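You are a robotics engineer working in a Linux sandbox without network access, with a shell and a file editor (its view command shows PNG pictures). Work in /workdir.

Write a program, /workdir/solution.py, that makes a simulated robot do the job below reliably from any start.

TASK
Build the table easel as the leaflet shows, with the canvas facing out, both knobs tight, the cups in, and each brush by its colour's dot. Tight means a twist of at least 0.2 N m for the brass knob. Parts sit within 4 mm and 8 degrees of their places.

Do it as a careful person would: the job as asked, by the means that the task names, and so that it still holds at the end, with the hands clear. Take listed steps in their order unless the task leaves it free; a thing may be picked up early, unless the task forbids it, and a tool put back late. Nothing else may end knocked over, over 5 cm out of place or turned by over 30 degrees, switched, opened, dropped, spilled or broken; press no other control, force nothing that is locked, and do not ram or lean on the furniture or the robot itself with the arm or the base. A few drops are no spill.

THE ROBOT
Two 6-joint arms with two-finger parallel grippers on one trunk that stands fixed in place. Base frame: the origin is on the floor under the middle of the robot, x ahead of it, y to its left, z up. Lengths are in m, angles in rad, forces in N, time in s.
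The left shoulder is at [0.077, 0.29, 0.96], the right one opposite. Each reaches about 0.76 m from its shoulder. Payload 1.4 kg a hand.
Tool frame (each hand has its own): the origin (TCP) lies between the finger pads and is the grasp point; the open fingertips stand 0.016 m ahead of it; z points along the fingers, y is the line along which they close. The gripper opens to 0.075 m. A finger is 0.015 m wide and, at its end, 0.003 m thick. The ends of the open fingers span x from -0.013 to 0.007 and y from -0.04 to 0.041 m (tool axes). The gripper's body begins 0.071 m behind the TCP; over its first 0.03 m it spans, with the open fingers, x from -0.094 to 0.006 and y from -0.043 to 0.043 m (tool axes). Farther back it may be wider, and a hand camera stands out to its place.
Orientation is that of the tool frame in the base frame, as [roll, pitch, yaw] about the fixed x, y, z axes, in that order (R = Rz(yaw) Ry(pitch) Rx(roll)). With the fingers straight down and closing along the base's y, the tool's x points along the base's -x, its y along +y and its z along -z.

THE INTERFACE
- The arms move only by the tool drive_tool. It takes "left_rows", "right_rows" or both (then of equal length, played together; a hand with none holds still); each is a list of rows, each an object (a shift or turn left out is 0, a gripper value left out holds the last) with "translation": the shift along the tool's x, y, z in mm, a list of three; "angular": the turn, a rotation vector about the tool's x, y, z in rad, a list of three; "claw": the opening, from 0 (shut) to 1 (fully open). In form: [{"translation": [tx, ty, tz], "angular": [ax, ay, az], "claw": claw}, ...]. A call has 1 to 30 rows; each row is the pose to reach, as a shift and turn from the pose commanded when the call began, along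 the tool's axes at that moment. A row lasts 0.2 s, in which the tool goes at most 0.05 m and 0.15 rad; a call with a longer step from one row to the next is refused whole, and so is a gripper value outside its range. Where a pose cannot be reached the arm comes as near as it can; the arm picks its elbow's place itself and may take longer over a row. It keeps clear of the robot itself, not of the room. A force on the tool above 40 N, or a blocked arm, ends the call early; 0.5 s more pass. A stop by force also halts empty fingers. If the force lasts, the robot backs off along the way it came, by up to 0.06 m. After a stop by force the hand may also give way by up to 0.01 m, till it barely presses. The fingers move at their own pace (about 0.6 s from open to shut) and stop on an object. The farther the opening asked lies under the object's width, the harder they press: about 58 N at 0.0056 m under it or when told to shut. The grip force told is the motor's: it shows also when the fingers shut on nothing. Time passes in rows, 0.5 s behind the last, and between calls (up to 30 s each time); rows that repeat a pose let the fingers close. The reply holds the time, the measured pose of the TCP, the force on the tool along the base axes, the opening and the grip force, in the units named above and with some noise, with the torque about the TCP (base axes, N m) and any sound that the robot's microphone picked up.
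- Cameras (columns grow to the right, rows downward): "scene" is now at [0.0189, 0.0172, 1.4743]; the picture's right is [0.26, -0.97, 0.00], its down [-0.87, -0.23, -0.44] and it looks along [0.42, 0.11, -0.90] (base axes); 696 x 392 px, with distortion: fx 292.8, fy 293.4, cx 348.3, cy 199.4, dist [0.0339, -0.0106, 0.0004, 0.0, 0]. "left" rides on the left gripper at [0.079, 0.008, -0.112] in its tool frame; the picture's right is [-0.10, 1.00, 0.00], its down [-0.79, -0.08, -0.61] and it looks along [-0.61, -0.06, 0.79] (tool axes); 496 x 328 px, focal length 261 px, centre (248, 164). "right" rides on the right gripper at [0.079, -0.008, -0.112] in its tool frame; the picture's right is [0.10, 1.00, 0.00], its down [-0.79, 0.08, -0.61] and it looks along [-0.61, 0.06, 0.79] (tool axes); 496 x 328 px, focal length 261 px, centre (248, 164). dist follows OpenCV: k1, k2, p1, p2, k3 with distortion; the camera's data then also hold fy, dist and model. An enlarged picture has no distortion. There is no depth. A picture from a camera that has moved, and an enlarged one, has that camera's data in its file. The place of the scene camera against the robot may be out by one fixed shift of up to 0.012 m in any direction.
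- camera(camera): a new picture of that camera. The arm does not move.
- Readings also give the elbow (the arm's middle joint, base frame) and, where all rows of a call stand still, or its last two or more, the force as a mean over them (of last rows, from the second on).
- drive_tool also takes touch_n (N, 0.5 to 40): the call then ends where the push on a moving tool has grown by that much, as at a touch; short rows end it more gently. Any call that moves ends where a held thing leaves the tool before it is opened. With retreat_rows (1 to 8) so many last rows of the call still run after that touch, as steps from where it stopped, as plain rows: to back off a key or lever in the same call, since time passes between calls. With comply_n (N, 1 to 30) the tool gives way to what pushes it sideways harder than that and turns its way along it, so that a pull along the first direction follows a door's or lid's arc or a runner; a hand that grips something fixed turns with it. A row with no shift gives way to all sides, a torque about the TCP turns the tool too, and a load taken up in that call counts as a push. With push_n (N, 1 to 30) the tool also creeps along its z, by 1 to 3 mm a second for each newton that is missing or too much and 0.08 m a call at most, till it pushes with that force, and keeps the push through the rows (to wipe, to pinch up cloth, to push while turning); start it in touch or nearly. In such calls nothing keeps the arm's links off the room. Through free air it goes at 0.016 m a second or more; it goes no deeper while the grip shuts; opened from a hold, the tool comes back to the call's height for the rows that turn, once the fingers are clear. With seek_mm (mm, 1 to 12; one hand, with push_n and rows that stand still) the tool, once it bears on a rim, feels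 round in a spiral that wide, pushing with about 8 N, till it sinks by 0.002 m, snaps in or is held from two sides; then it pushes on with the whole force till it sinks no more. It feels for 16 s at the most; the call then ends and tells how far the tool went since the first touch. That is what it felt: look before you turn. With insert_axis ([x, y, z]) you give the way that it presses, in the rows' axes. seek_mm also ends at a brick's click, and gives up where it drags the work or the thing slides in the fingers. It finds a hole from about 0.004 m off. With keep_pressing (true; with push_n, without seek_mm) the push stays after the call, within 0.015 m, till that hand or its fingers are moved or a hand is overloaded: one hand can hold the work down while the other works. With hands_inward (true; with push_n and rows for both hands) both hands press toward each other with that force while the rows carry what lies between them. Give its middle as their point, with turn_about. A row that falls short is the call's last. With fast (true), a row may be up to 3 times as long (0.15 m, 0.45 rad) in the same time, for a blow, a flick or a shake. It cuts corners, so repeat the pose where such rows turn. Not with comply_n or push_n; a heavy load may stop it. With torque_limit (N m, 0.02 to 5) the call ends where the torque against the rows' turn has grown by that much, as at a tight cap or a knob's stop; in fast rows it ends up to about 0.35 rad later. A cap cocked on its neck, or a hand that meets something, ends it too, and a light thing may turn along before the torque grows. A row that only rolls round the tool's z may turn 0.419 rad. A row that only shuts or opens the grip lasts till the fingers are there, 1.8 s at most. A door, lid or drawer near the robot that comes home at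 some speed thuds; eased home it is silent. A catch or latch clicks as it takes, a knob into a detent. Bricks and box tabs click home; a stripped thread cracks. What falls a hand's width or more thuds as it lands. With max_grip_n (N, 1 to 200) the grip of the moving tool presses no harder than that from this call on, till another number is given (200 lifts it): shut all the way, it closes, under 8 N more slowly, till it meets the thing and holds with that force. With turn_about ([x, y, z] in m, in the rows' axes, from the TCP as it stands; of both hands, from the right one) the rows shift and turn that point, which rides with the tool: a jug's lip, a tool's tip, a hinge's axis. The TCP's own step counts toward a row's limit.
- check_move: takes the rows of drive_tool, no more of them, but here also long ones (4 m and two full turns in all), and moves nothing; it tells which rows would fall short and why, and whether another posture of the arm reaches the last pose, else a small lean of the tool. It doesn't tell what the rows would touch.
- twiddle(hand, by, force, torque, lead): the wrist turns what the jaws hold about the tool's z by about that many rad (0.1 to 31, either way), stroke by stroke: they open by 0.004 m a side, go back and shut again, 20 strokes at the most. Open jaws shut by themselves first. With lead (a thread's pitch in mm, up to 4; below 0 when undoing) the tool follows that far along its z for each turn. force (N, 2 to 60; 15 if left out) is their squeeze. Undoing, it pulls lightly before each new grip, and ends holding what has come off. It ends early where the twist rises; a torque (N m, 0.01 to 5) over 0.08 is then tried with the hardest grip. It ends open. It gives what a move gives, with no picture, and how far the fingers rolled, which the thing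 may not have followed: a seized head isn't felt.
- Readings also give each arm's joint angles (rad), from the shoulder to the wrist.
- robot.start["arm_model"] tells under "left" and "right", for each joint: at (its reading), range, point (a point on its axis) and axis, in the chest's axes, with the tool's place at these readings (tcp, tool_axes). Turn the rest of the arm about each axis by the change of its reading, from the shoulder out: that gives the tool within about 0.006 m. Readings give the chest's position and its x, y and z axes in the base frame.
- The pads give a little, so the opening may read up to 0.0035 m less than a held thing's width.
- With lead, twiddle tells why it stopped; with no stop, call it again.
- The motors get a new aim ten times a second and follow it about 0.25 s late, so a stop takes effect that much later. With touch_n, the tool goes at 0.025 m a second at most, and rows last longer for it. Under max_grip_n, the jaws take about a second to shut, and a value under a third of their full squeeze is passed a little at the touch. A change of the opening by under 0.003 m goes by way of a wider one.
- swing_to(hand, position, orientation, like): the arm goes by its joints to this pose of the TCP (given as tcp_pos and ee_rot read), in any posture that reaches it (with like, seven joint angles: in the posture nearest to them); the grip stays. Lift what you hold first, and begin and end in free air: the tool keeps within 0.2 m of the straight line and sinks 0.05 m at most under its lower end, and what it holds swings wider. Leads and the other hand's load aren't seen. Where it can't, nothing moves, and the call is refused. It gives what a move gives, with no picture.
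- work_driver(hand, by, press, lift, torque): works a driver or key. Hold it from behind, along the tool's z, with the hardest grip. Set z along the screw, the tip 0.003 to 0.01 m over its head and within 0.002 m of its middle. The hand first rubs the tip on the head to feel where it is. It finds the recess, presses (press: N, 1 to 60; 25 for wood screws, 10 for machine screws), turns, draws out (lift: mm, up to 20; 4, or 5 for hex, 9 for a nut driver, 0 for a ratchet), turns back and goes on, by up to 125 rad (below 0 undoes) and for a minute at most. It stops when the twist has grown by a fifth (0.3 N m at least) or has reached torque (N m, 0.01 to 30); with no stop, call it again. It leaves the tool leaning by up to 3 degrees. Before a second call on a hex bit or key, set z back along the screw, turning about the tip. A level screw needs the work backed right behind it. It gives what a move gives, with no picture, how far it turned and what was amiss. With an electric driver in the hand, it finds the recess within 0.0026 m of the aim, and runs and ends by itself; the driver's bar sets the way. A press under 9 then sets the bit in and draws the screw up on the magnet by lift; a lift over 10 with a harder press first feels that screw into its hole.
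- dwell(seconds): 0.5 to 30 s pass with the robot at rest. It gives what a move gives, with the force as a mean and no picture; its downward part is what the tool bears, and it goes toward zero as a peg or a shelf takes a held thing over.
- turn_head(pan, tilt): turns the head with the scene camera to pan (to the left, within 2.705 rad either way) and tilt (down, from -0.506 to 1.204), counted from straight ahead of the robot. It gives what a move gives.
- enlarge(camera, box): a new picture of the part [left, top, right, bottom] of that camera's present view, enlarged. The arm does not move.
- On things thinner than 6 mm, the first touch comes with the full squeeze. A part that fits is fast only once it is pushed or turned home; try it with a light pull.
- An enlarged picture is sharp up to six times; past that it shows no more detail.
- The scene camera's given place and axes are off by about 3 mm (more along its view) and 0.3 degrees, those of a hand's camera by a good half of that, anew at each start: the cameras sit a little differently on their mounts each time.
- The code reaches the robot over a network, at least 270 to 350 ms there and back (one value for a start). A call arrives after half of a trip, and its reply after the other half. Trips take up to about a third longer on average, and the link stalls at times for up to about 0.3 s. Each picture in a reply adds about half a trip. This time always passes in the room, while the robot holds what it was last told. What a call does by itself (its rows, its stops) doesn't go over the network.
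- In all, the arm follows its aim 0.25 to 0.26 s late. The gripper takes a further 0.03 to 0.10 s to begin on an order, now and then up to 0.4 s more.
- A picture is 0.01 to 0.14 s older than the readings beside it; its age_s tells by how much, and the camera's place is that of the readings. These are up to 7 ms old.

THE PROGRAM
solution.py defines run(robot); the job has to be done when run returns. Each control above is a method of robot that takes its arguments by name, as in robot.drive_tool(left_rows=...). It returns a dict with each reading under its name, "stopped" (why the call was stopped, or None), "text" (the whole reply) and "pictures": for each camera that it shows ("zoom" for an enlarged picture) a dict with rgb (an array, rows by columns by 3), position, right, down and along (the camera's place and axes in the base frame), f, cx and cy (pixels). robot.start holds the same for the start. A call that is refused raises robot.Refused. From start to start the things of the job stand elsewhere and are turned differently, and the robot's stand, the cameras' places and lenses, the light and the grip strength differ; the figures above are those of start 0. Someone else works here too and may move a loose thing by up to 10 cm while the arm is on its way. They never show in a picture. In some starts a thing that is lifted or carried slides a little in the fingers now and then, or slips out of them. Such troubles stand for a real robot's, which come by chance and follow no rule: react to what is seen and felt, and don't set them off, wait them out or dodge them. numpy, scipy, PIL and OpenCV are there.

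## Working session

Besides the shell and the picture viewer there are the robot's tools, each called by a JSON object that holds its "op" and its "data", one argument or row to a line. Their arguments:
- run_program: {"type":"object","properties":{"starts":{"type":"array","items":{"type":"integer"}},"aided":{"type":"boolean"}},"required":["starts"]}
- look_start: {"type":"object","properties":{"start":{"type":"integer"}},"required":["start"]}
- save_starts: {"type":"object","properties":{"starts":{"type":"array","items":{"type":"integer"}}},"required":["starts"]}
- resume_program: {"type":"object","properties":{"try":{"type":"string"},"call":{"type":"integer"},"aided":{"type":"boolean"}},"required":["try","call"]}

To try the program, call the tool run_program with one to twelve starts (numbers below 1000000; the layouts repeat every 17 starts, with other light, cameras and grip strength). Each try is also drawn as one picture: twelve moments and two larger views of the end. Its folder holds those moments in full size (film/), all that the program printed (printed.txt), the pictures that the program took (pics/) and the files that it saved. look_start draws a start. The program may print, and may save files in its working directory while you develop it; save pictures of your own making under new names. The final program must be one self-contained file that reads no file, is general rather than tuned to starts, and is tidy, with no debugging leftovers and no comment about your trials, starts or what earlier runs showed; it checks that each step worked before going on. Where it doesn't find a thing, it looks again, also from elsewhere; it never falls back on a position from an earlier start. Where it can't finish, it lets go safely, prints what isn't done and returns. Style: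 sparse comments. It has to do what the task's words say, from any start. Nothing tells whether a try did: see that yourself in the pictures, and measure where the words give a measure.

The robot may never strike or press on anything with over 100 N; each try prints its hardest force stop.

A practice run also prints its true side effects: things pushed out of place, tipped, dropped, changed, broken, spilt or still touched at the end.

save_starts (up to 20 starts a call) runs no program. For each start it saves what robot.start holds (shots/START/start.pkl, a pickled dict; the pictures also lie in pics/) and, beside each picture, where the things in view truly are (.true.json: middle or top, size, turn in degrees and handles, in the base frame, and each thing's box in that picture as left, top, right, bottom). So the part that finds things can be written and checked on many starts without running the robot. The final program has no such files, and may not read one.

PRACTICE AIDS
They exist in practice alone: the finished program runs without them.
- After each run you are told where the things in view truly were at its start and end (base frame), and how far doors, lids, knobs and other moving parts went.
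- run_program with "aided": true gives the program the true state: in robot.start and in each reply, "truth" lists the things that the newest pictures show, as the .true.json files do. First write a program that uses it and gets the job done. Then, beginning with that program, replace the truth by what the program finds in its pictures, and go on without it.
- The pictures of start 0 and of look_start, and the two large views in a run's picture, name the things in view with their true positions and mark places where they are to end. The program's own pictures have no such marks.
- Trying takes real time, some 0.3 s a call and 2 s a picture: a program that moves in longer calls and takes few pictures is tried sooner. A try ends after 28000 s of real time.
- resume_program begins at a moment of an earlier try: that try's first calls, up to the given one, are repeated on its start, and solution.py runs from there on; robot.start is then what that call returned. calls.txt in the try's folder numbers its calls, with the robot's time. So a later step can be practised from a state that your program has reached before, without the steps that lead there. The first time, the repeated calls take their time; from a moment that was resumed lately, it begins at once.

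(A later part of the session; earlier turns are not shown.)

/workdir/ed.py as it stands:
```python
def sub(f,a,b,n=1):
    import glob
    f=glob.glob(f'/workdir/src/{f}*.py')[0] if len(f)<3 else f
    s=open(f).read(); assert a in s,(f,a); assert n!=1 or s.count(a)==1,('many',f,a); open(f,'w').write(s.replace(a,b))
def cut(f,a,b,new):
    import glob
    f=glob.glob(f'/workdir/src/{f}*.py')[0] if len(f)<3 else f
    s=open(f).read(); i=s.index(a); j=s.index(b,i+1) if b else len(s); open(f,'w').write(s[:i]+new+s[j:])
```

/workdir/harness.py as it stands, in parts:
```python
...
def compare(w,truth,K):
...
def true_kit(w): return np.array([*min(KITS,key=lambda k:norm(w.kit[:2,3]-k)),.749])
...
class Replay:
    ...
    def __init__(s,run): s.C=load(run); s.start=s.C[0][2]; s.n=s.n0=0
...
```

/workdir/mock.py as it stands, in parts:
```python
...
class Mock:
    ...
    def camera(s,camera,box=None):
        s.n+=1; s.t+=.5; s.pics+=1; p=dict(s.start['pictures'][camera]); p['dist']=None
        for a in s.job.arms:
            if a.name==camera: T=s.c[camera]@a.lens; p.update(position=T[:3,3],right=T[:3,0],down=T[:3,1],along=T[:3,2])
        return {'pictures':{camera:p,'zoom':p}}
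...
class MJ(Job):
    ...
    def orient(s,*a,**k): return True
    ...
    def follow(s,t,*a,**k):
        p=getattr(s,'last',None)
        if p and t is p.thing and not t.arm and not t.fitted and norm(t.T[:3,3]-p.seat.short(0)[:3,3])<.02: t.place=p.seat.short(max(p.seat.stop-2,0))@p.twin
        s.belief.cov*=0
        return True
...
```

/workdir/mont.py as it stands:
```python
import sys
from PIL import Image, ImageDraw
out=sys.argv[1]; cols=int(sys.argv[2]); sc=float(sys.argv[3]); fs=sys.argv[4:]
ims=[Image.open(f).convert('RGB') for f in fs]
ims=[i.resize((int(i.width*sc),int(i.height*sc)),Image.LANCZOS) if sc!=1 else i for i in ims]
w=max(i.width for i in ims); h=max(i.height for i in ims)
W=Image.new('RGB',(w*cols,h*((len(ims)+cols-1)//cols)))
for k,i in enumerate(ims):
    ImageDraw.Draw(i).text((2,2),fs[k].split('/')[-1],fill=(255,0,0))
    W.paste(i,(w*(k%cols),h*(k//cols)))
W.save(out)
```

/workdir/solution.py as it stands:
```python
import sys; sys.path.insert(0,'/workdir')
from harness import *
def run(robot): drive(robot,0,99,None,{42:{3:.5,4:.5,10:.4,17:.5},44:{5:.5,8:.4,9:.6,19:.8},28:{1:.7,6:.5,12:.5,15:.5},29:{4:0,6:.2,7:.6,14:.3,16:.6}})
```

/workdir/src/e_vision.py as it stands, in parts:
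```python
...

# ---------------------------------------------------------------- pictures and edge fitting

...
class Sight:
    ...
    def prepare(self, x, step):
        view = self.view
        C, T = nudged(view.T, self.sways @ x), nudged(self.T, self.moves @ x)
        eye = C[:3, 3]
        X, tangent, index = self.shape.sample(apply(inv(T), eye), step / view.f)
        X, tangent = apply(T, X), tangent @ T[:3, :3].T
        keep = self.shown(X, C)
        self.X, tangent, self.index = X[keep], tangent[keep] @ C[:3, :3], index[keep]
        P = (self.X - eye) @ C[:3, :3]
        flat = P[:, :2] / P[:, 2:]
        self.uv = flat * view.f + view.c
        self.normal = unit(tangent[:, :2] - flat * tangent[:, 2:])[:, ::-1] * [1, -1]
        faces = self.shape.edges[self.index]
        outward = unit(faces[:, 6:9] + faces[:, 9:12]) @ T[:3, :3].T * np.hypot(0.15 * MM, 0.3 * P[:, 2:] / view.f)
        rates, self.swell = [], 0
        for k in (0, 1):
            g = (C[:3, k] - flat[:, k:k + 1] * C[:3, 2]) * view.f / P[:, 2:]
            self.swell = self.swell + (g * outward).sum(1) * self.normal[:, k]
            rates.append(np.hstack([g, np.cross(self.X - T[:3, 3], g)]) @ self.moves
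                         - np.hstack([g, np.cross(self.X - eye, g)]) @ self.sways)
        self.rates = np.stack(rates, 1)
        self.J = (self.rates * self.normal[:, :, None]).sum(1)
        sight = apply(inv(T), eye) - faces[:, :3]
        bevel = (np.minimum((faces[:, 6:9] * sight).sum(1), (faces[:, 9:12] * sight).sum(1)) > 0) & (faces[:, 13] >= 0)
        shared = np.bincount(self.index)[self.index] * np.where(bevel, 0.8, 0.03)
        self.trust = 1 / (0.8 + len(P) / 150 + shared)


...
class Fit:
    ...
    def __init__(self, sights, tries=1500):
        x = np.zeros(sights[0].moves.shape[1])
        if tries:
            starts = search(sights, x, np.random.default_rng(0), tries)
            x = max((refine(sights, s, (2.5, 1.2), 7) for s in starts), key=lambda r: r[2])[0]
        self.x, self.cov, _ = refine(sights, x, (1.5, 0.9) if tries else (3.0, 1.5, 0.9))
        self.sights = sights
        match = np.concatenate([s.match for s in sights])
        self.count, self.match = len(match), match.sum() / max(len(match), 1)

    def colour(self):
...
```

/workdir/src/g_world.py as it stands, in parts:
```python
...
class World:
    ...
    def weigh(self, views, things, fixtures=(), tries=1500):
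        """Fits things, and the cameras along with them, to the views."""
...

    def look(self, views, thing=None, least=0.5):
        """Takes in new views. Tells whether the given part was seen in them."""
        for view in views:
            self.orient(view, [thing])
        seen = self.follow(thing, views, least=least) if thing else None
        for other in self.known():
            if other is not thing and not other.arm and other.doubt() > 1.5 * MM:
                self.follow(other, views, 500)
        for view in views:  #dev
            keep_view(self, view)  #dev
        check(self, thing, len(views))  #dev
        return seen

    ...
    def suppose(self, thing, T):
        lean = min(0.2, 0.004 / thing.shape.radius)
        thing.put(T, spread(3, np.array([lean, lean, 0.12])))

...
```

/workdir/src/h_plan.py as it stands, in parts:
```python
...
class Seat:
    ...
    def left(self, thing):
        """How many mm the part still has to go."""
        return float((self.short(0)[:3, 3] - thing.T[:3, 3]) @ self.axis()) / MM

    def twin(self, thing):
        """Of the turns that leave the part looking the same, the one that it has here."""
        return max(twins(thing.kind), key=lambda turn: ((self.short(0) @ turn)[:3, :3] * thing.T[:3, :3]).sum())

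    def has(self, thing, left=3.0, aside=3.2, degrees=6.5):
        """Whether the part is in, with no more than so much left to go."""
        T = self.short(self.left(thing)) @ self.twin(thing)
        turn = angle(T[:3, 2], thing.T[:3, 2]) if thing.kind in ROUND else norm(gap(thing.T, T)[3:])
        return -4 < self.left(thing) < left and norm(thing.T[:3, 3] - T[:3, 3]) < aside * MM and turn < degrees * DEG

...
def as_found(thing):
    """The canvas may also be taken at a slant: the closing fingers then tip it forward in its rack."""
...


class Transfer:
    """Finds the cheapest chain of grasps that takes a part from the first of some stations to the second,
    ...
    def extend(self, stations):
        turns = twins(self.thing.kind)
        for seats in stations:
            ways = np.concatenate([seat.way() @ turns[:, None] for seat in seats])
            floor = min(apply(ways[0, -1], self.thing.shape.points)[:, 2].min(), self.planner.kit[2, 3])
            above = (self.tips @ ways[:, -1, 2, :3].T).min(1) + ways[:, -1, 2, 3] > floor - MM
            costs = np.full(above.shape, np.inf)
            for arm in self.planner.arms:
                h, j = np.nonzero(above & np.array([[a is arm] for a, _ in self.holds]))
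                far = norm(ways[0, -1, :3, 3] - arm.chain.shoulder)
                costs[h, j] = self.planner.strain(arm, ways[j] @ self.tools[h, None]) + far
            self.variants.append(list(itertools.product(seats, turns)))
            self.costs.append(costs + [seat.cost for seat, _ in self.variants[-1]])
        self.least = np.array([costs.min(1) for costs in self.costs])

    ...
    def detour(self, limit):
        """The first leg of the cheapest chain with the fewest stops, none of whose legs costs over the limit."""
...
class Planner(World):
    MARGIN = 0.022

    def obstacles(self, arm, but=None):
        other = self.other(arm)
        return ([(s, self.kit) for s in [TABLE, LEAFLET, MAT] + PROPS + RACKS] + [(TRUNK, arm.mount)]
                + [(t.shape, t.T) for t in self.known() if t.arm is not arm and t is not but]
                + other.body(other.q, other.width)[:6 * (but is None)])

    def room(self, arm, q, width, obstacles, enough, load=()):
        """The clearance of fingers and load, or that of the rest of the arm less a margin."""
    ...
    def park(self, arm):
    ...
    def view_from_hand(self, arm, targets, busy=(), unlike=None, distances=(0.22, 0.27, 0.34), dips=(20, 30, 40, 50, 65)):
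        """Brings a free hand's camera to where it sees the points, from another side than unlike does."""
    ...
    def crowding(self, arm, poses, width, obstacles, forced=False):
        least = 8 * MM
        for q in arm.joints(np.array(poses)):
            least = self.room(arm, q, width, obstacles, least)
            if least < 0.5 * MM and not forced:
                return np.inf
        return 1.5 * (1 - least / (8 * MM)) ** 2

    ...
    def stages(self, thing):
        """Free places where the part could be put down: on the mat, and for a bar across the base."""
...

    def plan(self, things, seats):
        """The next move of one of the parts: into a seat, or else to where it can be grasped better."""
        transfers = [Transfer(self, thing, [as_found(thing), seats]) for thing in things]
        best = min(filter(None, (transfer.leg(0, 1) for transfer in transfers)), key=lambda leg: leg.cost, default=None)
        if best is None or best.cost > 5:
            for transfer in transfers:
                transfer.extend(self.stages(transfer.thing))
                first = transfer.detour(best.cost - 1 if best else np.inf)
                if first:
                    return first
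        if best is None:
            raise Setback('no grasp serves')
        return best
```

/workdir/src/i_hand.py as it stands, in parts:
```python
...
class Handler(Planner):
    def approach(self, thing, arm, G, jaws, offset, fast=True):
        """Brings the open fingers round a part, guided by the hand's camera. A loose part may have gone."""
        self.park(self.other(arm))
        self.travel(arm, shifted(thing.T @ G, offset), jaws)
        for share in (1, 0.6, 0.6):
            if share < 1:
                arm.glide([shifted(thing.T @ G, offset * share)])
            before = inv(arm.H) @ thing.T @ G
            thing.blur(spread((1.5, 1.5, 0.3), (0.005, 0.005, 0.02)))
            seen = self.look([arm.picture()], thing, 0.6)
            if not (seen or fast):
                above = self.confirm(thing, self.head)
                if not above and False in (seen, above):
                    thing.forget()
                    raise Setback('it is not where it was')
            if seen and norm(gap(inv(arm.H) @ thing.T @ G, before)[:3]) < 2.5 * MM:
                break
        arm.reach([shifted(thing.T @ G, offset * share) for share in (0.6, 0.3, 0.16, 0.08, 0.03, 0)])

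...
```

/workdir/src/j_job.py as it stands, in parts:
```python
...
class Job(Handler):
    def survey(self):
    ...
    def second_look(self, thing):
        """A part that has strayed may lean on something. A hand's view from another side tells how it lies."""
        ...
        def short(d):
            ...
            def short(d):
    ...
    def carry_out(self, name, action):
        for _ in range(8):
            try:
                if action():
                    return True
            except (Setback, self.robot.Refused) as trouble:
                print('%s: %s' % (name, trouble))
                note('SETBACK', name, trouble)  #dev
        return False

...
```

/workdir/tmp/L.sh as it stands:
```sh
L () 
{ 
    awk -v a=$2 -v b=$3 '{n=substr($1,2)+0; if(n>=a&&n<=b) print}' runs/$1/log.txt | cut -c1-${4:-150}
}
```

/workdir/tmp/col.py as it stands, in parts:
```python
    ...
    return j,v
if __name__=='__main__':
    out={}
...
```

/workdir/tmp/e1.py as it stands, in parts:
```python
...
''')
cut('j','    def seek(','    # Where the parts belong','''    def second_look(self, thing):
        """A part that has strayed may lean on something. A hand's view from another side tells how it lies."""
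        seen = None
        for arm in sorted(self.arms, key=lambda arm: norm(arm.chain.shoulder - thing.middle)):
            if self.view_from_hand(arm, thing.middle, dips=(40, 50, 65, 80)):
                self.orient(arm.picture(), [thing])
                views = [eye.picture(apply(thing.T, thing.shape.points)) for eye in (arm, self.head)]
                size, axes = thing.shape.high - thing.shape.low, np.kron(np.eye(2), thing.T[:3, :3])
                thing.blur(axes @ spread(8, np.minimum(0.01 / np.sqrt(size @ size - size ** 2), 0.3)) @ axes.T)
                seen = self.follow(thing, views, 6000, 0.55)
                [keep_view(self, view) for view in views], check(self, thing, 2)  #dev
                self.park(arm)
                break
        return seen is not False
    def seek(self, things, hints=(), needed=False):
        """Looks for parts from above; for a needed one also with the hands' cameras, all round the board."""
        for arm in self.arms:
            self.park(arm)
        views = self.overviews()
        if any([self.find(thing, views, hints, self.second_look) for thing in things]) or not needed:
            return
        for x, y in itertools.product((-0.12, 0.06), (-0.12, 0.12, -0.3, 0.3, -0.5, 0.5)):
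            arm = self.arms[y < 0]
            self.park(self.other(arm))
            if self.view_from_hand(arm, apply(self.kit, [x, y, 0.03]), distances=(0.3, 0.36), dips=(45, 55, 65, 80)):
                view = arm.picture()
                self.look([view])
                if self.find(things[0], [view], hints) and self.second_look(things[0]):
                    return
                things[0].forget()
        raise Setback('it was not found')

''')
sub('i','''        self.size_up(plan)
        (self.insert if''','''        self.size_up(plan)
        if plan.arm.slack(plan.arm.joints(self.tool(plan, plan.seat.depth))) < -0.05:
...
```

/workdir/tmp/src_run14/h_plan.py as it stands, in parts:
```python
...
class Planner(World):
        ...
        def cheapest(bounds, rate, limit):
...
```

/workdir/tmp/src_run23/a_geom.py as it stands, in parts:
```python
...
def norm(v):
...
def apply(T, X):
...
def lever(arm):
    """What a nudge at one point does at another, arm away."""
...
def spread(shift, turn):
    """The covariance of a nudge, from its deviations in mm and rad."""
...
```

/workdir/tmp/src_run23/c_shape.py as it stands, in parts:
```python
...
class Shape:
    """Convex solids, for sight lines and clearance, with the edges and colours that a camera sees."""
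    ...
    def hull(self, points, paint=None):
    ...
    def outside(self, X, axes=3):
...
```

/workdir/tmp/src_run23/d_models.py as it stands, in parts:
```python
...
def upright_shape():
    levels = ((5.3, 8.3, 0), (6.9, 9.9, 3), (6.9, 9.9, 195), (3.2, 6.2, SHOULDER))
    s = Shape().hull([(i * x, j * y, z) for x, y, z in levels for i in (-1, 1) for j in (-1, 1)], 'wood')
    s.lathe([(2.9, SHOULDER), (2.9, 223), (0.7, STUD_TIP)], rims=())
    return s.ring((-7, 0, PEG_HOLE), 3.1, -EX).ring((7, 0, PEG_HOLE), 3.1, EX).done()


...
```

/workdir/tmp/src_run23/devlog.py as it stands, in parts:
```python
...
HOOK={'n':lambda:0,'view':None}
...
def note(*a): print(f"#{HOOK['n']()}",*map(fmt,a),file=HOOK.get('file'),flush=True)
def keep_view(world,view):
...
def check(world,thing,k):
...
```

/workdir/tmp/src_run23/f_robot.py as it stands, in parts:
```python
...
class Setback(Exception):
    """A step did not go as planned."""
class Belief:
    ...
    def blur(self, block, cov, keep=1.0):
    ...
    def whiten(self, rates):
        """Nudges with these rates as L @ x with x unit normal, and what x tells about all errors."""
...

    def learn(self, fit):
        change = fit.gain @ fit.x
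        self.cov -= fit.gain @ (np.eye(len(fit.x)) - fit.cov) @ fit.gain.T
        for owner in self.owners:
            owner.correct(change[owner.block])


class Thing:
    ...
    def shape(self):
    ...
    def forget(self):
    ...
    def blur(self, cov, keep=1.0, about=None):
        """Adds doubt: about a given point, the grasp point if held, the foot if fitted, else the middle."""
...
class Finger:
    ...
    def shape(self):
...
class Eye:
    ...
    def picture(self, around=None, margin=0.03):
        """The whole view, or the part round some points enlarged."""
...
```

```bash
cd /workdir; . tmp/L.sh; grep -n "cup" runs/024_start44/log.txt | head -12 | cut -c1-150; ./py tmp/grab0.py 24_44; ./py tmp/pm.py tmp/grab0_24_44.pkl 20 21 38 41; ./py tmp/stress.py "[(1.2,0.7,3,(1.05,1,.93)),(.55,0.7,4,(.93,1,1.07))]" 21_18 21_19 21_22 21_23 22_39 22_30 22_24 22_20 > tmp/o1.txt & ./py tmp/stress.py "[(1.2,0.7,3,(1.05,1,.93)),(.55,0.7,4,(.93,1,1.07))]" 23_21 23_25 23_27 23_33 24_28 24_29 24_44; wait; cat tmp/o1.txt
```

```text
16:#20   follow cup s121:0.82/-0.4 col 0.71 x2 0.09 [0.5 -0.2 -0.7 -1.4 -2.3 -0.0]
17:#21   follow cup s122:0.72/-1.4 col 0.81 x2 0.46 [0.7 -0.3 -1.9 0.5 -0.7 0.3]
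32:#32   follow cup l19:0.85/0.3 col 0.97 x2 1.06 [-1.1 0.5 2.4 0.1 -0.4 0.0]
35:#38 follow UNSURE cup r45:0.55/-0.3 col 0.72 x2 1.64 [0.0 0.0 0.0 0.0 0.0 0.0]
41:#41 follow FAILED cup r44:0.44/-0.5 col 0.85 x2 5.34 [0.0 0.0 0.0 0.0 0.0 0.0]
42:#44 TRUTH 18 cup:[8.2 -4.4 -3.5] tilt 22/0 dyaw 95 knob:[0.2 -0.5 -0.1] tilt 8/0 dyaw 145
49:#45   follow cup s46:0.93/-0.3 col 0.97 x2 0.07 [0.2 -0.1 -0.6 -0.0 -0.1 0.0]
73:#61 follow UNSURE cup l28:0.59/0.9 col 0.85 x2 4.28 [0.0 0.0 0.0 0.0 0.0 0.0]
134:#102 follow FAILED cup l28:0.35/0.9 col 0.90 x2 5.96 [0.0 0.0 0.0 0.0 0.0 0.0]
142:#106 follow UNSURE cup l28:0.48/0.7 col 0.94 x2 6.38 [0.0 0.0 0.0 0.0 0.0 0.0]
176:#126   follow cup s24:0.96/-0.1 col 0.95 x2 0.48 [0.2 -0.1 -0.2 0.2 1.4 -0.2]
195:#141 follow UNSURE cup l33:0.56/-0.5 col 0.77 x2 5.46 [0.0 0.0 0.0 0.0 0.0 0.0]
24_44 17
20 cup 121 0.8155974987059905 0.08840370294987666
21 cup 122 0.7225029540161485 0.4644504877076516
23_21 1.2 [0.56 0.63 0.69] 0.68 DIV (27, 'check_move', 'enlarge') ['#21 follow FAILED brace s123:0.47/-0.4 col 0.88']
23_21 0.55 [1.4  1.38 1.32] 0.73  []
23_25 1.2 [0.75 0.82 0.9 ] 0.70  []
23_25 0.55 [1.88 1.81 1.72] 0.73  ['#32 follow UNSURE cup l19:0.58/0.1 col 0.97', '#41 follow FAILED cup r45:0.42/-0.2 col 0.72']
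23_27 1.2 [0.76 0.86 0.97] 0.71 DIV (27, 'enlarge', 'check_move') []
23_27 0.55 [1.91 1.88 1.83] 0.74 DIV (27, 'enlarge', 'check_move') []
23_33 1.2 [0.63 0.72 0.79] 0.68 DIV (27, 'check_move', 'enlarge') []
23_33 0.55 [1.57 1.59 1.53] 0.68  []
24_28 1.2 [0.56 0.65 0.69] 0.72 DIV (27, 'check_move', 'enlarge') ['#21 follow UNSURE rail s55:0.50/-0.2 col 0.75']
24_28 0.55 [1.42 1.44 1.34] 0.76  ['#32 follow UNSURE cup l18:0.59/0.6 col 0.97']
24_29 1.2 [0.71 0.7  0.71] 0.71 DIV (27, 'check_move', 'enlarge') []
24_29 0.55 [1.78 1.55 1.35] 0.76 DIV (27, 'check_move', 'enlarge') ['#18 follow FAILED upright s210:0.54/0.4 col 0.95']
24_44 1.2 [0.6  0.7  0.82] 0.69 DIV (27, 'check_move', 'enlarge') ['#18 follow UNSURE upright s204:0.55/0.2 col 0.95']
24_44 0.55 [1.5  1.55 1.55] 0.73 DIV (27, 'check_move', 'enlarge') ['#18 follow UNSURE upright s204:0.56/0.6 col 0.95']
21_18 1.2 [0.63 0.72 0.76] 0.69  []
21_18 0.55 [1.59 1.6  1.47] 0.74 DIV (27, 'check_move', 'enlarge') ['#18 follow FAILED upright s208:0.53/0.5 col 0.95']
21_19 1.2 [0.68 0.79 0.87] 0.70  ['#29 follow FAILED brace l89:0.54/-1.0 col 0.56', '#32 follow FAILED brace l94:0.60/0.7 col 0.38']
21_19 0.55 [1.69 1.73 1.67] 0.70  []
21_22 1.2 [0.69 0.76 0.86] 0.68  ['#29 follow FAILED brace l97:0.57/-2.0 col 0.94']
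21_22 0.55 [1.72 1.69 1.67] 0.72  ['#29 follow FAILED brace l97:0.59/-2.4 col 0.95']
21_23 1.2 [0.73 0.8  0.81] 0.71 DIV (27, 'check_move', 'enlarge') ['#17 follow UNSURE upright s94:0.56/-0.6 col 0.95']
21_23 0.55 [1.83 1.73 1.55] 0.71 DIV (27, 'check_move', 'enlarge') ['#17 follow FAILED upright s94:0.52/-0.2 col 0.95']
22_39 1.2 [0.67 0.78 0.88] 0.69  []
22_39 0.55 [1.68 1.73 1.69] 0.75  []
22_30 1.2 [0.6  0.66 0.69] 0.76 DIV (27, 'check_move', 'enlarge') []
22_30 0.55 [1.5  1.46 1.32] 0.79 DIV (27, 'check_move', 'enlarge') ['#18 follow UNSURE upright s202:0.56/1.2 col 0.95', '#20 follow UNSURE upright s80:0.50/0.3 col 0.92']
22_24 1.2 [0.72 0.77 0.86] 0.73 DIV (27, 'check_move', 'enlarge') ['#23 follow FAILED knob s72:0.43/0.4 col 0.63']
22_24 0.55 [1.81 1.71 1.64] 0.77 DIV (27, 'check_move', 'enlarge') []
22_20 1.2 [0.62 0.72 0.81] 0.70  []
22_20 0.55 [1.54 1.6  1.55] 0.74  []
```

View /workdir/tmp/m.png

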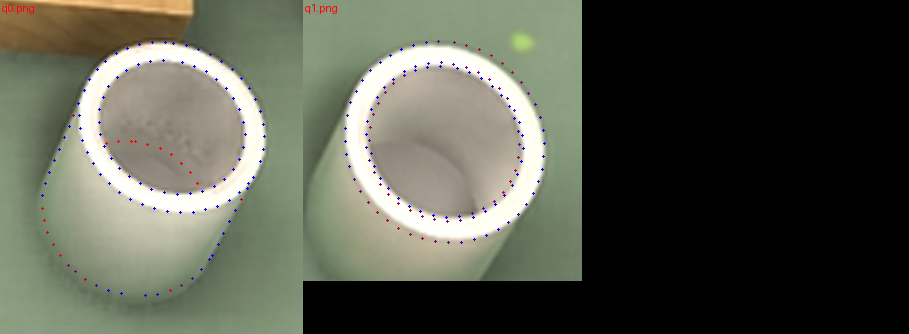

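```bash
cd /workdir; sed -n 1,92p src/c_shape.py; sed -n 104,160p src/c_shape.py; grep -n "def lever" -A8 src/a_geom.py
```

```text
from b_kin import *  #dev


# ---------------------------------------------------------------- shapes (given in mm, kept in m)

class Shape:
    """Convex solids, for sight lines and clearance, with the edges and colours that a camera sees."""

    def __init__(self, grain=8):
        self.solids, self.corners, self.skin, self.edges, self.spots, self.paints = [], [], [], [], [], []
        self.grain = grain * MM

    def solid(self, points):
        points = np.array(points, float) * MM
        hull = ConvexHull(points)
        self.solids.append(np.unique(hull.equations.round(7), axis=0))
        self.corners.append(points[hull.vertices])
        for i, j, a, b in creases(hull):
            self.skin.append(np.linspace(a, b, int(norm(b - a) / self.grain) + 2))
        return hull

    def block(self, xs, ys, zs):
        self.solid(list(itertools.product(xs, ys, zs)))
        return self

    def rod(self, a, b, radius, sides=8):
        ring = circle(sides, 0.5) @ swing(EZ, unit(np.subtract(b, a))).T * radius / math.cos(math.pi / sides)
        self.solid(np.vstack([ring + a, ring + b]))
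        return self

    def spot(self, point, normal, paint):
        self.spots.append([*point, *normal])
        self.paints.append(paint)

    def hull(self, points, paint=None):
        hull = self.solid(points)
        normals = hull.equations[:, :3]
        for i, j, a, b in creases(hull):
            self.edges.append([*a, *b, *normals[i], *normals[j], normals[i] @ normals[j] < 0.6, len(self.solids) - 1])
        for face, n in zip(hull.simplices, normals):
            a, b, c = hull.points[face]
            if paint and norm(np.cross(b - a, c - a)) > 4e-4:
                for w in ((1, 1, 1), (4, 1, 1), (1, 4, 1), (1, 1, 4)):
                    self.spot(np.dot(w, [a, b, c]) / sum(w), n, paint)
        return self

    def box(self, xs, ys, zs, paint=None):
        return self.hull(list(itertools.product(xs, ys, zs)), paint)

    def outline(self, points, normal):
        points = np.array(points, float) * MM
        for a, b in zip(points, np.roll(points, -1, axis=0)):
            self.edges.append([*a, *b, *normal, *normal, True, -1])
        return self

    def slot(self, x, y, z, dx, dy, up=1):
        signs = ((-1, -1), (1, -1), (1, 1), (-1, 1))
        return self.outline([(x + i * dx / 2, y + j * dy / 2, z) for i, j in signs], EZ * up)

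    def ring(self, centre, radius, normal=EZ):
        return self.outline(np.array(centre) + radius * 1.003 * circle(32) @ swing(EZ, normal).T, normal)

    def lathe(self, profile, paint=None, rims=None):
        """A convex body of revolution about z, from (radius, z) pairs; rims lists the sharp ones."""
        self.solid([p for r, z in profile for p in circle(10) * r * 0.99 + EZ * z])
        spokes, mids = circle(40), circle(40, 0.5)
        slopes = [(0, -1)] + [unit([z1 - z0, r0 - r1]) for (r0, z0), (r1, z1) in zip(profile, profile[1:])] + [(0, 1)]
        normals = [mids * s[0] + EZ * s[1] for s in slopes]
        rings = [(spokes * r * 1.001 + EZ * z) * MM for r, z in profile]
        for k, ring in enumerate(rings):
            sharp = k in rims if rims is not None else np.dot(slopes[k], slopes[k + 1]) < 0.8
            for i in range(40):
                self.edges.append([*ring[i], *ring[(i + 1) % 40], *normals[k][i], *normals[k + 1][i], sharp, -1])
            for i in range(40 if k else 0):
                self.edges.append([*rings[k - 1][i], *ring[i], *normals[k][i - 1], *normals[k][i], False, -1])
                if paint and i % 3 == 0 and profile[k][1] - profile[k - 1][1] > 5:
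                    for s in (0.25, 0.5, 0.75):
                        self.spot(s * ring[i] + (1 - s) * rings[k - 1][i], normals[k][i], paint)
        return self

    def done(self):
        self.edges = np.array(self.edges, float).reshape(-1, 14)
        self.spots, self.paints = np.array(self.spots, float).reshape(-1, 6), np.array(self.paints)
        self.points = np.vstack(self.corners)
        self.skin = np.unique(np.vstack(self.skin).round(5), axis=0)
        self.low, self.high = self.points.min(0), self.points.max(0)
        self.middle = (self.low + self.high) / 2
        self.radius = np.linalg.norm(self.points - self.middle, axis=1).max()
        self.planes = np.vstack(self.solids)
        self.firsts = np.cumsum([0] + [len(s) for s in self.solids[:-1]])
        return self

        near = np.linalg.norm(eye + ray * s[:, None] - self.middle, axis=1) < self.radius + max(grow, 0)
        hidden = np.zeros(len(X), bool)
        if near.any():
            start = self.planes[:, :3] @ eye + self.planes[:, 3] - grow
            rate = ray[near] @ self.planes[:, :3].T
            rate[np.abs(rate) < 1e-12] = 1e-12
            t = -start / rate
            enter = np.maximum.reduceat(np.where(rate < 0, t, 0), self.firsts, axis=1)
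            leave = np.minimum.reduceat(np.where(rate > 0, t, 1), self.firsts, axis=1)
            hidden[near] = (np.maximum(enter, 0) < np.minimum(leave, 1)).any(1)
        return hidden

    def sample(self, eye, step):
        """Points, tangents and edge numbers on the edges seen from eye, step rad apart."""
        e = self.edges
        sight = unit(eye - (e[:, :3] + e[:, 3:6]) / 2)
        f1, f2 = (e[:, 6:9] * sight).sum(1), (e[:, 9:12] * sight).sum(1)
        flat = (e[:, 6:9] == e[:, 9:12]).all(1)
        crease = (e[:, 12] > 0) & (np.minimum(f1, f2) > np.where(flat, 0.2, 0.1))
        index = np.flatnonzero(crease | (f1 * f2 < 0))
        a, b = e[index, :3], e[index, 3:6]
        arc = np.linalg.norm(unit(a - eye) - unit(b - eye), axis=1)
        ends = np.cumsum(arc)
        marks = np.arange(step / 2, ends[-1] if len(ends) else 0, step)
        k = np.searchsorted(ends, marks)
        s = (ends[k] - marks) / arc[k]
        da, db = np.linalg.norm(a[k] - eye, axis=1), np.linalg.norm(b[k] - eye, axis=1)
        s = (s / da / (s / da + (1 - s) / db))[:, None]
        X, tangent, index = a[k] * s + b[k] * (1 - s), unit(b[k] - a[k]), index[k]
        keep = ~self.hides(eye, X, -0.15 * MM)
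        if len(self.solids) > 1 and len(X):
            keep &= (e[index, 13] < 0) | ((self.depths(X) < 0.05 * MM).sum(1) < 2)
        return X[keep], tangent[keep], index[keep]


class Vessel(Shape):
    """A shape whose inside shows through a round mouth at its top."""

    def __init__(self, bore):
        super().__init__()
        self.bore = bore * MM

    def hides(self, eye, X, grow):
        hidden = super().hides(eye, X, grow)
        if eye[2] > self.high[2]:
            mouth = X + (eye - X) * (self.high[2] - X[:, 2:]) / np.maximum(eye[2] - X[:, 2:], 1e-6)
            hidden &= (np.linalg.norm([X[:, :2], mouth[:, :2]], axis=2).max(0) > self.bore) | (X[:, 2] < MM)
        return hidden


def creases(hull):
    for i, face in enumerate(hull.simplices):
        for j in hull.neighbors[i]:
            if j > i and hull.equations[i, :3] @ hull.equations[j, :3] < 0.9999:
                yield (i, j, *hull.points[sorted(set(face) & set(hull.simplices[j]))])


83:def lever(arm):
84-    """What a nudge at one point does at another, arm away."""
85-    M = np.eye(6)
86-    M[:3, 3:] = -skew(arm)
87-    return M
88-
89-
90-def spread(shift, turn):
91-    """The covariance of a nudge, from its deviations in mm and rad."""
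```

```bash
cd /workdir; cat > tmp/e5.py <<'E'
from ed import *
# faint creases
sub('c','''    def __init__(self, grain=8):
''','''    def __init__(self, grain=8, crisp=1.0):
''')
sub('c','''        self.grain = grain * MM
''','''        self.grain, self.crisp = grain * MM, crisp  # crisp: how surely an edge between two faces in sight shows
''')
sub('d',"s = Shape().hull([(i * x, j * y, z)","s = Shape(crisp=0.3).hull([(i * x, j * y, z)")
sub('e','''        self.trust = 1 / (0.8 + len(P) / 150 + shared)
''','''        self.trust, self.due = 1 / (0.8 + len(P) / 150 + shared), np.where(bevel, self.shape.crisp, 1)
''')
sub('e','''        self.count, self.match = len(match), match.sum() / max(len(match), 1)
''','''        missed = sum((1 - s.match) @ s.due for s in sights)
        self.count, self.match = len(match), match.sum() / max(match.sum() + missed, 1)
''')
# scalar update
sub('f','''    def learn(self, fit):
''','''    def observe(self, rates, change, deviation):
        """Learns that one quantity with these rates is off by a change, give or take a deviation."""
        L, gain = self.whiten(rates[None])
        share = L ** 2 / (L ** 2 + deviation ** 2)
        self.learn(SimpleNamespace(gain=gain, x=(change * share / L)[0], cov=1 - share))

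    def learn(self, fit):
''')
sub('g','''    def look(self, views, thing=None''','''    def reconsider(self, thing, views):
        """Whether views from two sides show the part clearly better at another height, or leaning on something."""
        cov, least = self.belief.cov.copy(), max(self.weigh(views, [thing]).match, 0.55)
        size, axes = thing.shape.high - thing.shape.low, np.kron(np.eye(2), thing.T[:3, :3])
        thing.blur(axes @ spread(8, np.minimum(0.01 / np.sqrt(size @ size - size ** 2), 0.3)) @ axes.T)
        if self.follow(thing, views, 6000, least):
            note('RECONSIDERED', thing.kind, least)  #dev
            return True
        self.belief.cov = cov
        return False

    def settle(self, thing):
        """A loose part that seems to sink into the mat, or to hover just over it, rests on it."""
        foot = min(apply(inv(self.kit) @ thing.T, thing.shape.points), key=lambda point: point[2])
        if -4 * MM < foot[2] < 2.5 * MM and MAT.outside(foot[:2], 2) < -2 * MM and not thing.fitted:
            rates = lever(apply(self.kit, foot) - thing.T[:3, 3]) @ thing.rates()
            self.belief.observe(rates[2], -foot[2], 0.15 * MM)
            note('  settle', thing.kind, foot[2] / MM)  #dev

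    def look(self, views, thing=None''')
sub('g','''        lean = min(0.2, 0.004 / thing.shape.radius)
''','''        lean = 0.04 if thing.kind == 'cup' else min(0.2, 0.004 / thing.shape.radius)
''')
cut('j','    def second_look(','    def seek(','''    def second_look(self, thing):
        """Checks from another side, with a hand's camera, that a strayed part is there and how it lies."""
        for arm in sorted(self.arms, key=lambda arm: norm(arm.chain.shoulder - thing.middle)):
            if self.view_from_hand(arm, thing.middle, unlike=None if arm.parked else arm.camera[:3, 3], dips=(40, 50, 65, 80)):
                self.orient(arm.picture(), [thing])
                views = [eye.picture(apply(thing.T, thing.shape.points)) for eye in (arm, self.head)]
                seen = self.reconsider(thing, views) or self.follow(thing, views, least=0.55)
                [keep_view(self, view) for view in views], check(self, thing, 2)  #dev
                self.park(arm)
                return seen
        return True

''')
sub('j','for _ in range(8):','for _ in range(12):')
cut('i','            seen = self.look([arm.picture()], thing, 0.6)','            if seen and norm','''            view = arm.picture()
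            seen = self.look([view], thing, 0.6)
            if not (seen or fast):
                was, close = thing.T, self.head.picture(apply(thing.T, thing.shape.points))
                above = self.reconsider(thing, [view, close]) or self.follow(thing, [close], least=0.55)
                if not above and False in (seen, above):
                    thing.forget()
                if thing.place is None or norm(gap(thing.T, was) / np.repeat([10 * MM, 0.15], 3)) > 1:
                    raise Setback('it does not lie as it did')
''')
sub('h','''    def has(self, thing, left=3.0, aside=3.2, degrees=6.5):''','''    def has(self, thing, left=3.0, aside=None, degrees=6.5):''')
sub('h','''        T = self.short(self.left(thing)) @ self.twin(thing)
        turn =''','''        T, aside = self.short(self.left(thing)) @ self.twin(thing), aside or (3.2 if thing.kind == 'canvas' else 5.5)
        turn =''')
sub('h','''    MARGIN = 0.022
''','''    MARGIN, leeway = 0.022, 0.0
''')
sub('h','if least < 0.5 * MM and not forced:','if least < 0.5 * MM - self.leeway and not forced:')
sub('h','ways[:, -1, 2, 3] > floor - MM','ways[:, -1, 2, 3] > floor - MM - self.planner.leeway')
cut('h','    def plan(self, things, seats):',None,'''    def cheapest(self, things, seats):
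        transfers = [Transfer(self, thing, [as_found(thing), seats]) for thing in things]
        best = min(filter(None, (transfer.leg(0, 1) for transfer in transfers)), key=lambda leg: leg.cost, default=None)
        for transfer in transfers * (best is None or bool(best.cost > 5)):
            transfer.extend(self.stages(transfer.thing))
            first = transfer.detour(best.cost - 1 if best else np.inf)
            if first:
                return first
        return best

    def plan(self, things, seats):
        """The next move of one of the parts: into a seat, or else to where it can be grasped better."""
        for thing in things:
            self.settle(thing)
        for self.leeway in (0.0, 2.5 * MM):
            best = self.cheapest(things, seats)
            if best:
                return best
        for thing in things:
            if not thing.fitted:
                thing.forget()
        raise Setback('no grasp serves')
''')
E
./py tmp/e5.py; cat > tmp/stress.py <<'E'
"""surveys from recorded, altered pictures; serves each enlargement by the most similar recorded one"""
from harness import *
import io,glob,re
def alter(rgb,gain,blur,noise,cast):
    x=rgb.astype(np.float32)*gain*np.array(cast,np.float32)
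    if blur: x=cv2.GaussianBlur(x,(0,0),blur)
    return np.clip(x+np.random.default_rng(0).normal(size=x.shape)*noise,0,255).astype(np.uint8)
class Loose(Replay):
    k=0
    def enlarge(s,camera,box):
        s.k+=1; return min((c for c in s.C if c[0]=='enlarge' and c[1]['camera']=='scene'),key=lambda c:norm(np.subtract(c[1]['box'],box)))[2]
class J(Job):
    def calibrate(s,a): return True
if __name__=='__main__':
  V=eval(sys.argv[1])
  for run in sys.argv[2:]:
    R=Loose(run); R.C=R.C[:[c[0] for c in R.C].index('check_move')]; P=[(p,p['rgb']) for c in R.C if isinstance(c[2],dict) for p in (c[2].get('pictures') or {}).values()]
    for v in V:
        for p,rgb in P: p['rgb']=alter(rgb,*v)
        R.n=R.k=0; f=io.StringIO(); devlog.HOOK.update(n=lambda:R.k,file=f); j=J(R); e=''
        try:
            j.survey(); compare(j,[t for c in R.C[5:6] for t in c[2]['truth']],true_kit(j))
        except (AssertionError,Setback,IndexError) as x: e=f'DIV {x}'
        L=f.getvalue().splitlines(); bad=[m[0] for m in re.finditer(r'\w+:\[(\S+) (\S+) (\S+)\] tilt (\d+)/(\d+)',L[-1]) if norm([float(m[k]) for k in(1,2,3)])>4.5 or abs(int(m[4])-int(m[5]))>9]
        print(run,v[0],j.head.gains.round(2)[1],e,'missing',[t.kind for t in j.things if t.place is None],bad,[' '.join(l.split()[2:7]) for l in L if 'FAILED' in l or 'UNSURE' in l][:2],flush=True)
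E
S="[(1,0,0,(1,1,1)),(1.2,0.7,3,(1.05,1,.93)),(.55,0.7,4,(.93,1,1.07))]"; ./py tmp/stress.py "$S" 21_18 21_19 21_22 21_23 22_39 22_30 22_24 22_20 > tmp/o1.txt & ./py tmp/stress.py "$S" 23_21 23_25 23_27 23_33 24_28 24_29 24_42 24_44 > tmp/o2.txt; wait; cat tmp/o[12].txt | grep -v "\[\] \[\] \[\]"
```

```text
21_18 1 0.86  missing [] ['brace:[2.5 1.2 -5.1] tilt 1/0'] []
21_18 0.55 1.6  missing [] ['brace:[5.0 3.6 -9.4] tilt 13/0'] []
21_19 1.2 0.79  missing [] ['brace:[8.7 3.9 -11.8] tilt 11/0'] []
21_19 0.55 1.73  missing [] ['rail:[-2.0 -2.5 3.9] tilt 1/0'] []
21_22 1 0.92  missing [] ['brace:[2.3 0.8 -4.2] tilt 1/0'] []
21_22 1.2 0.76  missing [] ['brace:[5.4 3.2 -9.3] tilt 11/0'] []
21_22 0.55 1.69  missing [] ['brace:[4.5 2.8 -7.4] tilt 12/0'] []
22_39 1 0.93  missing [] ['brace:[2.3 0.8 -4.0] tilt 1/0'] []
22_39 1.2 0.78  missing [] ['brace:[1.4 1.7 -7.3] tilt 4/0'] []
22_39 0.55 1.73  missing [] ['knob:[-2.6 2.9 4.8] tilt 5/0'] []
22_30 1.2 0.67  missing ['clamp'] ['brace:[4.3 199.4 3.2] tilt 1/0'] []
22_30 0.55 1.48  missing [] ['clamp:[-1.6 -2.4 3.5] tilt 9/9'] []
22_24 1.2 0.79  missing [] ['ledge:[-2.7 -2.5 4.9] tilt 1/0'] []
23_21 1 0.75  missing [] ['brace:[2.8 1.1 -5.0] tilt 1/0', 'rail:[-1.6 -2.3 3.6] tilt 1/0'] []
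23_21 1.2 0.63  missing ['brace'] ['rail:[-1.4 -2.4 3.8] tilt 0/0'] []
23_21 0.55 1.38  missing [] ['brace:[3.0 1.3 -5.2] tilt 1/0', 'rail:[-2.0 -2.6 4.5] tilt 1/0'] []
23_27 1 1.04  missing [] ['knob:[-1.1 1.4 4.2] tilt 8/0'] []
23_27 1.2 0.87  missing [] ['knob:[-1.4 2.2 4.3] tilt 4/0'] []
23_33 1.2 0.73  missing ['clamp', 'upright'] ['upright:[70.2 0.1 0.2] tilt 0/0', 'brace:[7.1 202.1 -2.1] tilt 1/0', 'cup:[3.4 -2.1 -4.8] tilt 3/0'] ['UNSURE upright s203:0.44/-0.6 col 0.75', 'FAILED upright s206:0.41/-0.5 col 0.85']
24_28 1.2 0.66  missing ['clamp'] ['brace:[161.7 56.9 -8.3] tilt 90/0', 'rail:[-1.7 -2.3 3.8] tilt 1/0'] ['UNSURE brace s344:0.51/1.3 col 0.97']
24_29 1 0.83  missing [] ['cup:[-2.2 2.1 3.9] tilt 2/0'] []
24_29 0.55 1.55  missing [] ['rail:[-1.3 -2.3 3.7] tilt 1/0', 'cup:[-3.0 2.9 5.7] tilt 3/0'] []
24_42 1.2 0.66  missing ['clamp'] ['upright:[0.6 20.0 4.2] tilt 2/0', 'brace:[-195.4 -576.3 -9.0] tilt 91/0'] ['UNSURE blue s86:0.57/-0.6 col 0.86']
24_42 0.55 1.46  missing [] ['upright:[0.5 19.8 -0.4] tilt 1/0', 'brace:[2.2 1.2 -4.5] tilt 1/0'] []
24_44 1 0.84  missing [] ['knob:[-1.3 1.4 4.4] tilt 8/0'] []
24_44 1.2 0.71  missing ['clamp', 'brace'] [] []
24_44 0.55 1.57  missing [] ['knob:[-0.3 0.3 2.2] tilt 10/0'] []
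```

```bash
cd /workdir && ls && wc -l src/*.py && cat build.py && cat stub.py
```

```text
__pycache__
build.py
dev.py
ed.py
fstat.py
harness.py
jerr.py
mock.py
mont.py
pics
plot.py
py
runs
shots
solution.py
src
start0
state.py
stiff.py
stub.py
summ.py
tmp
   129 src/a_geom.py
    74 src/b_kin.py
   188 src/c_shape.py
   151 src/d_models.py
    11 src/devlog.py
   285 src/e_vision.py
   384 src/f_robot.py
   328 src/g_world.py
   416 src/h_plan.py
   286 src/i_hand.py
   258 src/j_job.py
  2510 total
"""python build.py [out]: the self-contained program"""
import glob,re,sys
text=''.join(open(f).read().rstrip('\n')+'\n' for f in sorted(glob.glob('/workdir/src/[a-z]_*.py')))
text='\n'.join(l for l in text.split('\n') if not l.rstrip().endswith('#dev'))
text=re.sub(r'\n{4,}','\n\n\n',text)
compile(text,'solution','exec'); assert 'note(' not in text and 'keep_view' not in text
open(sys.argv[1] if len(sys.argv)>1 else '/workdir/solution.py','w').write(text); print(text.count('\n'),'lines')
import sys
a=sys.argv[1:]
open('/workdir/solution.py','w').write(f"import sys; sys.path.insert(0,'/workdir')\nfrom harness import *\ndef run(robot): drive(robot,{','.join(a)})\n")
```

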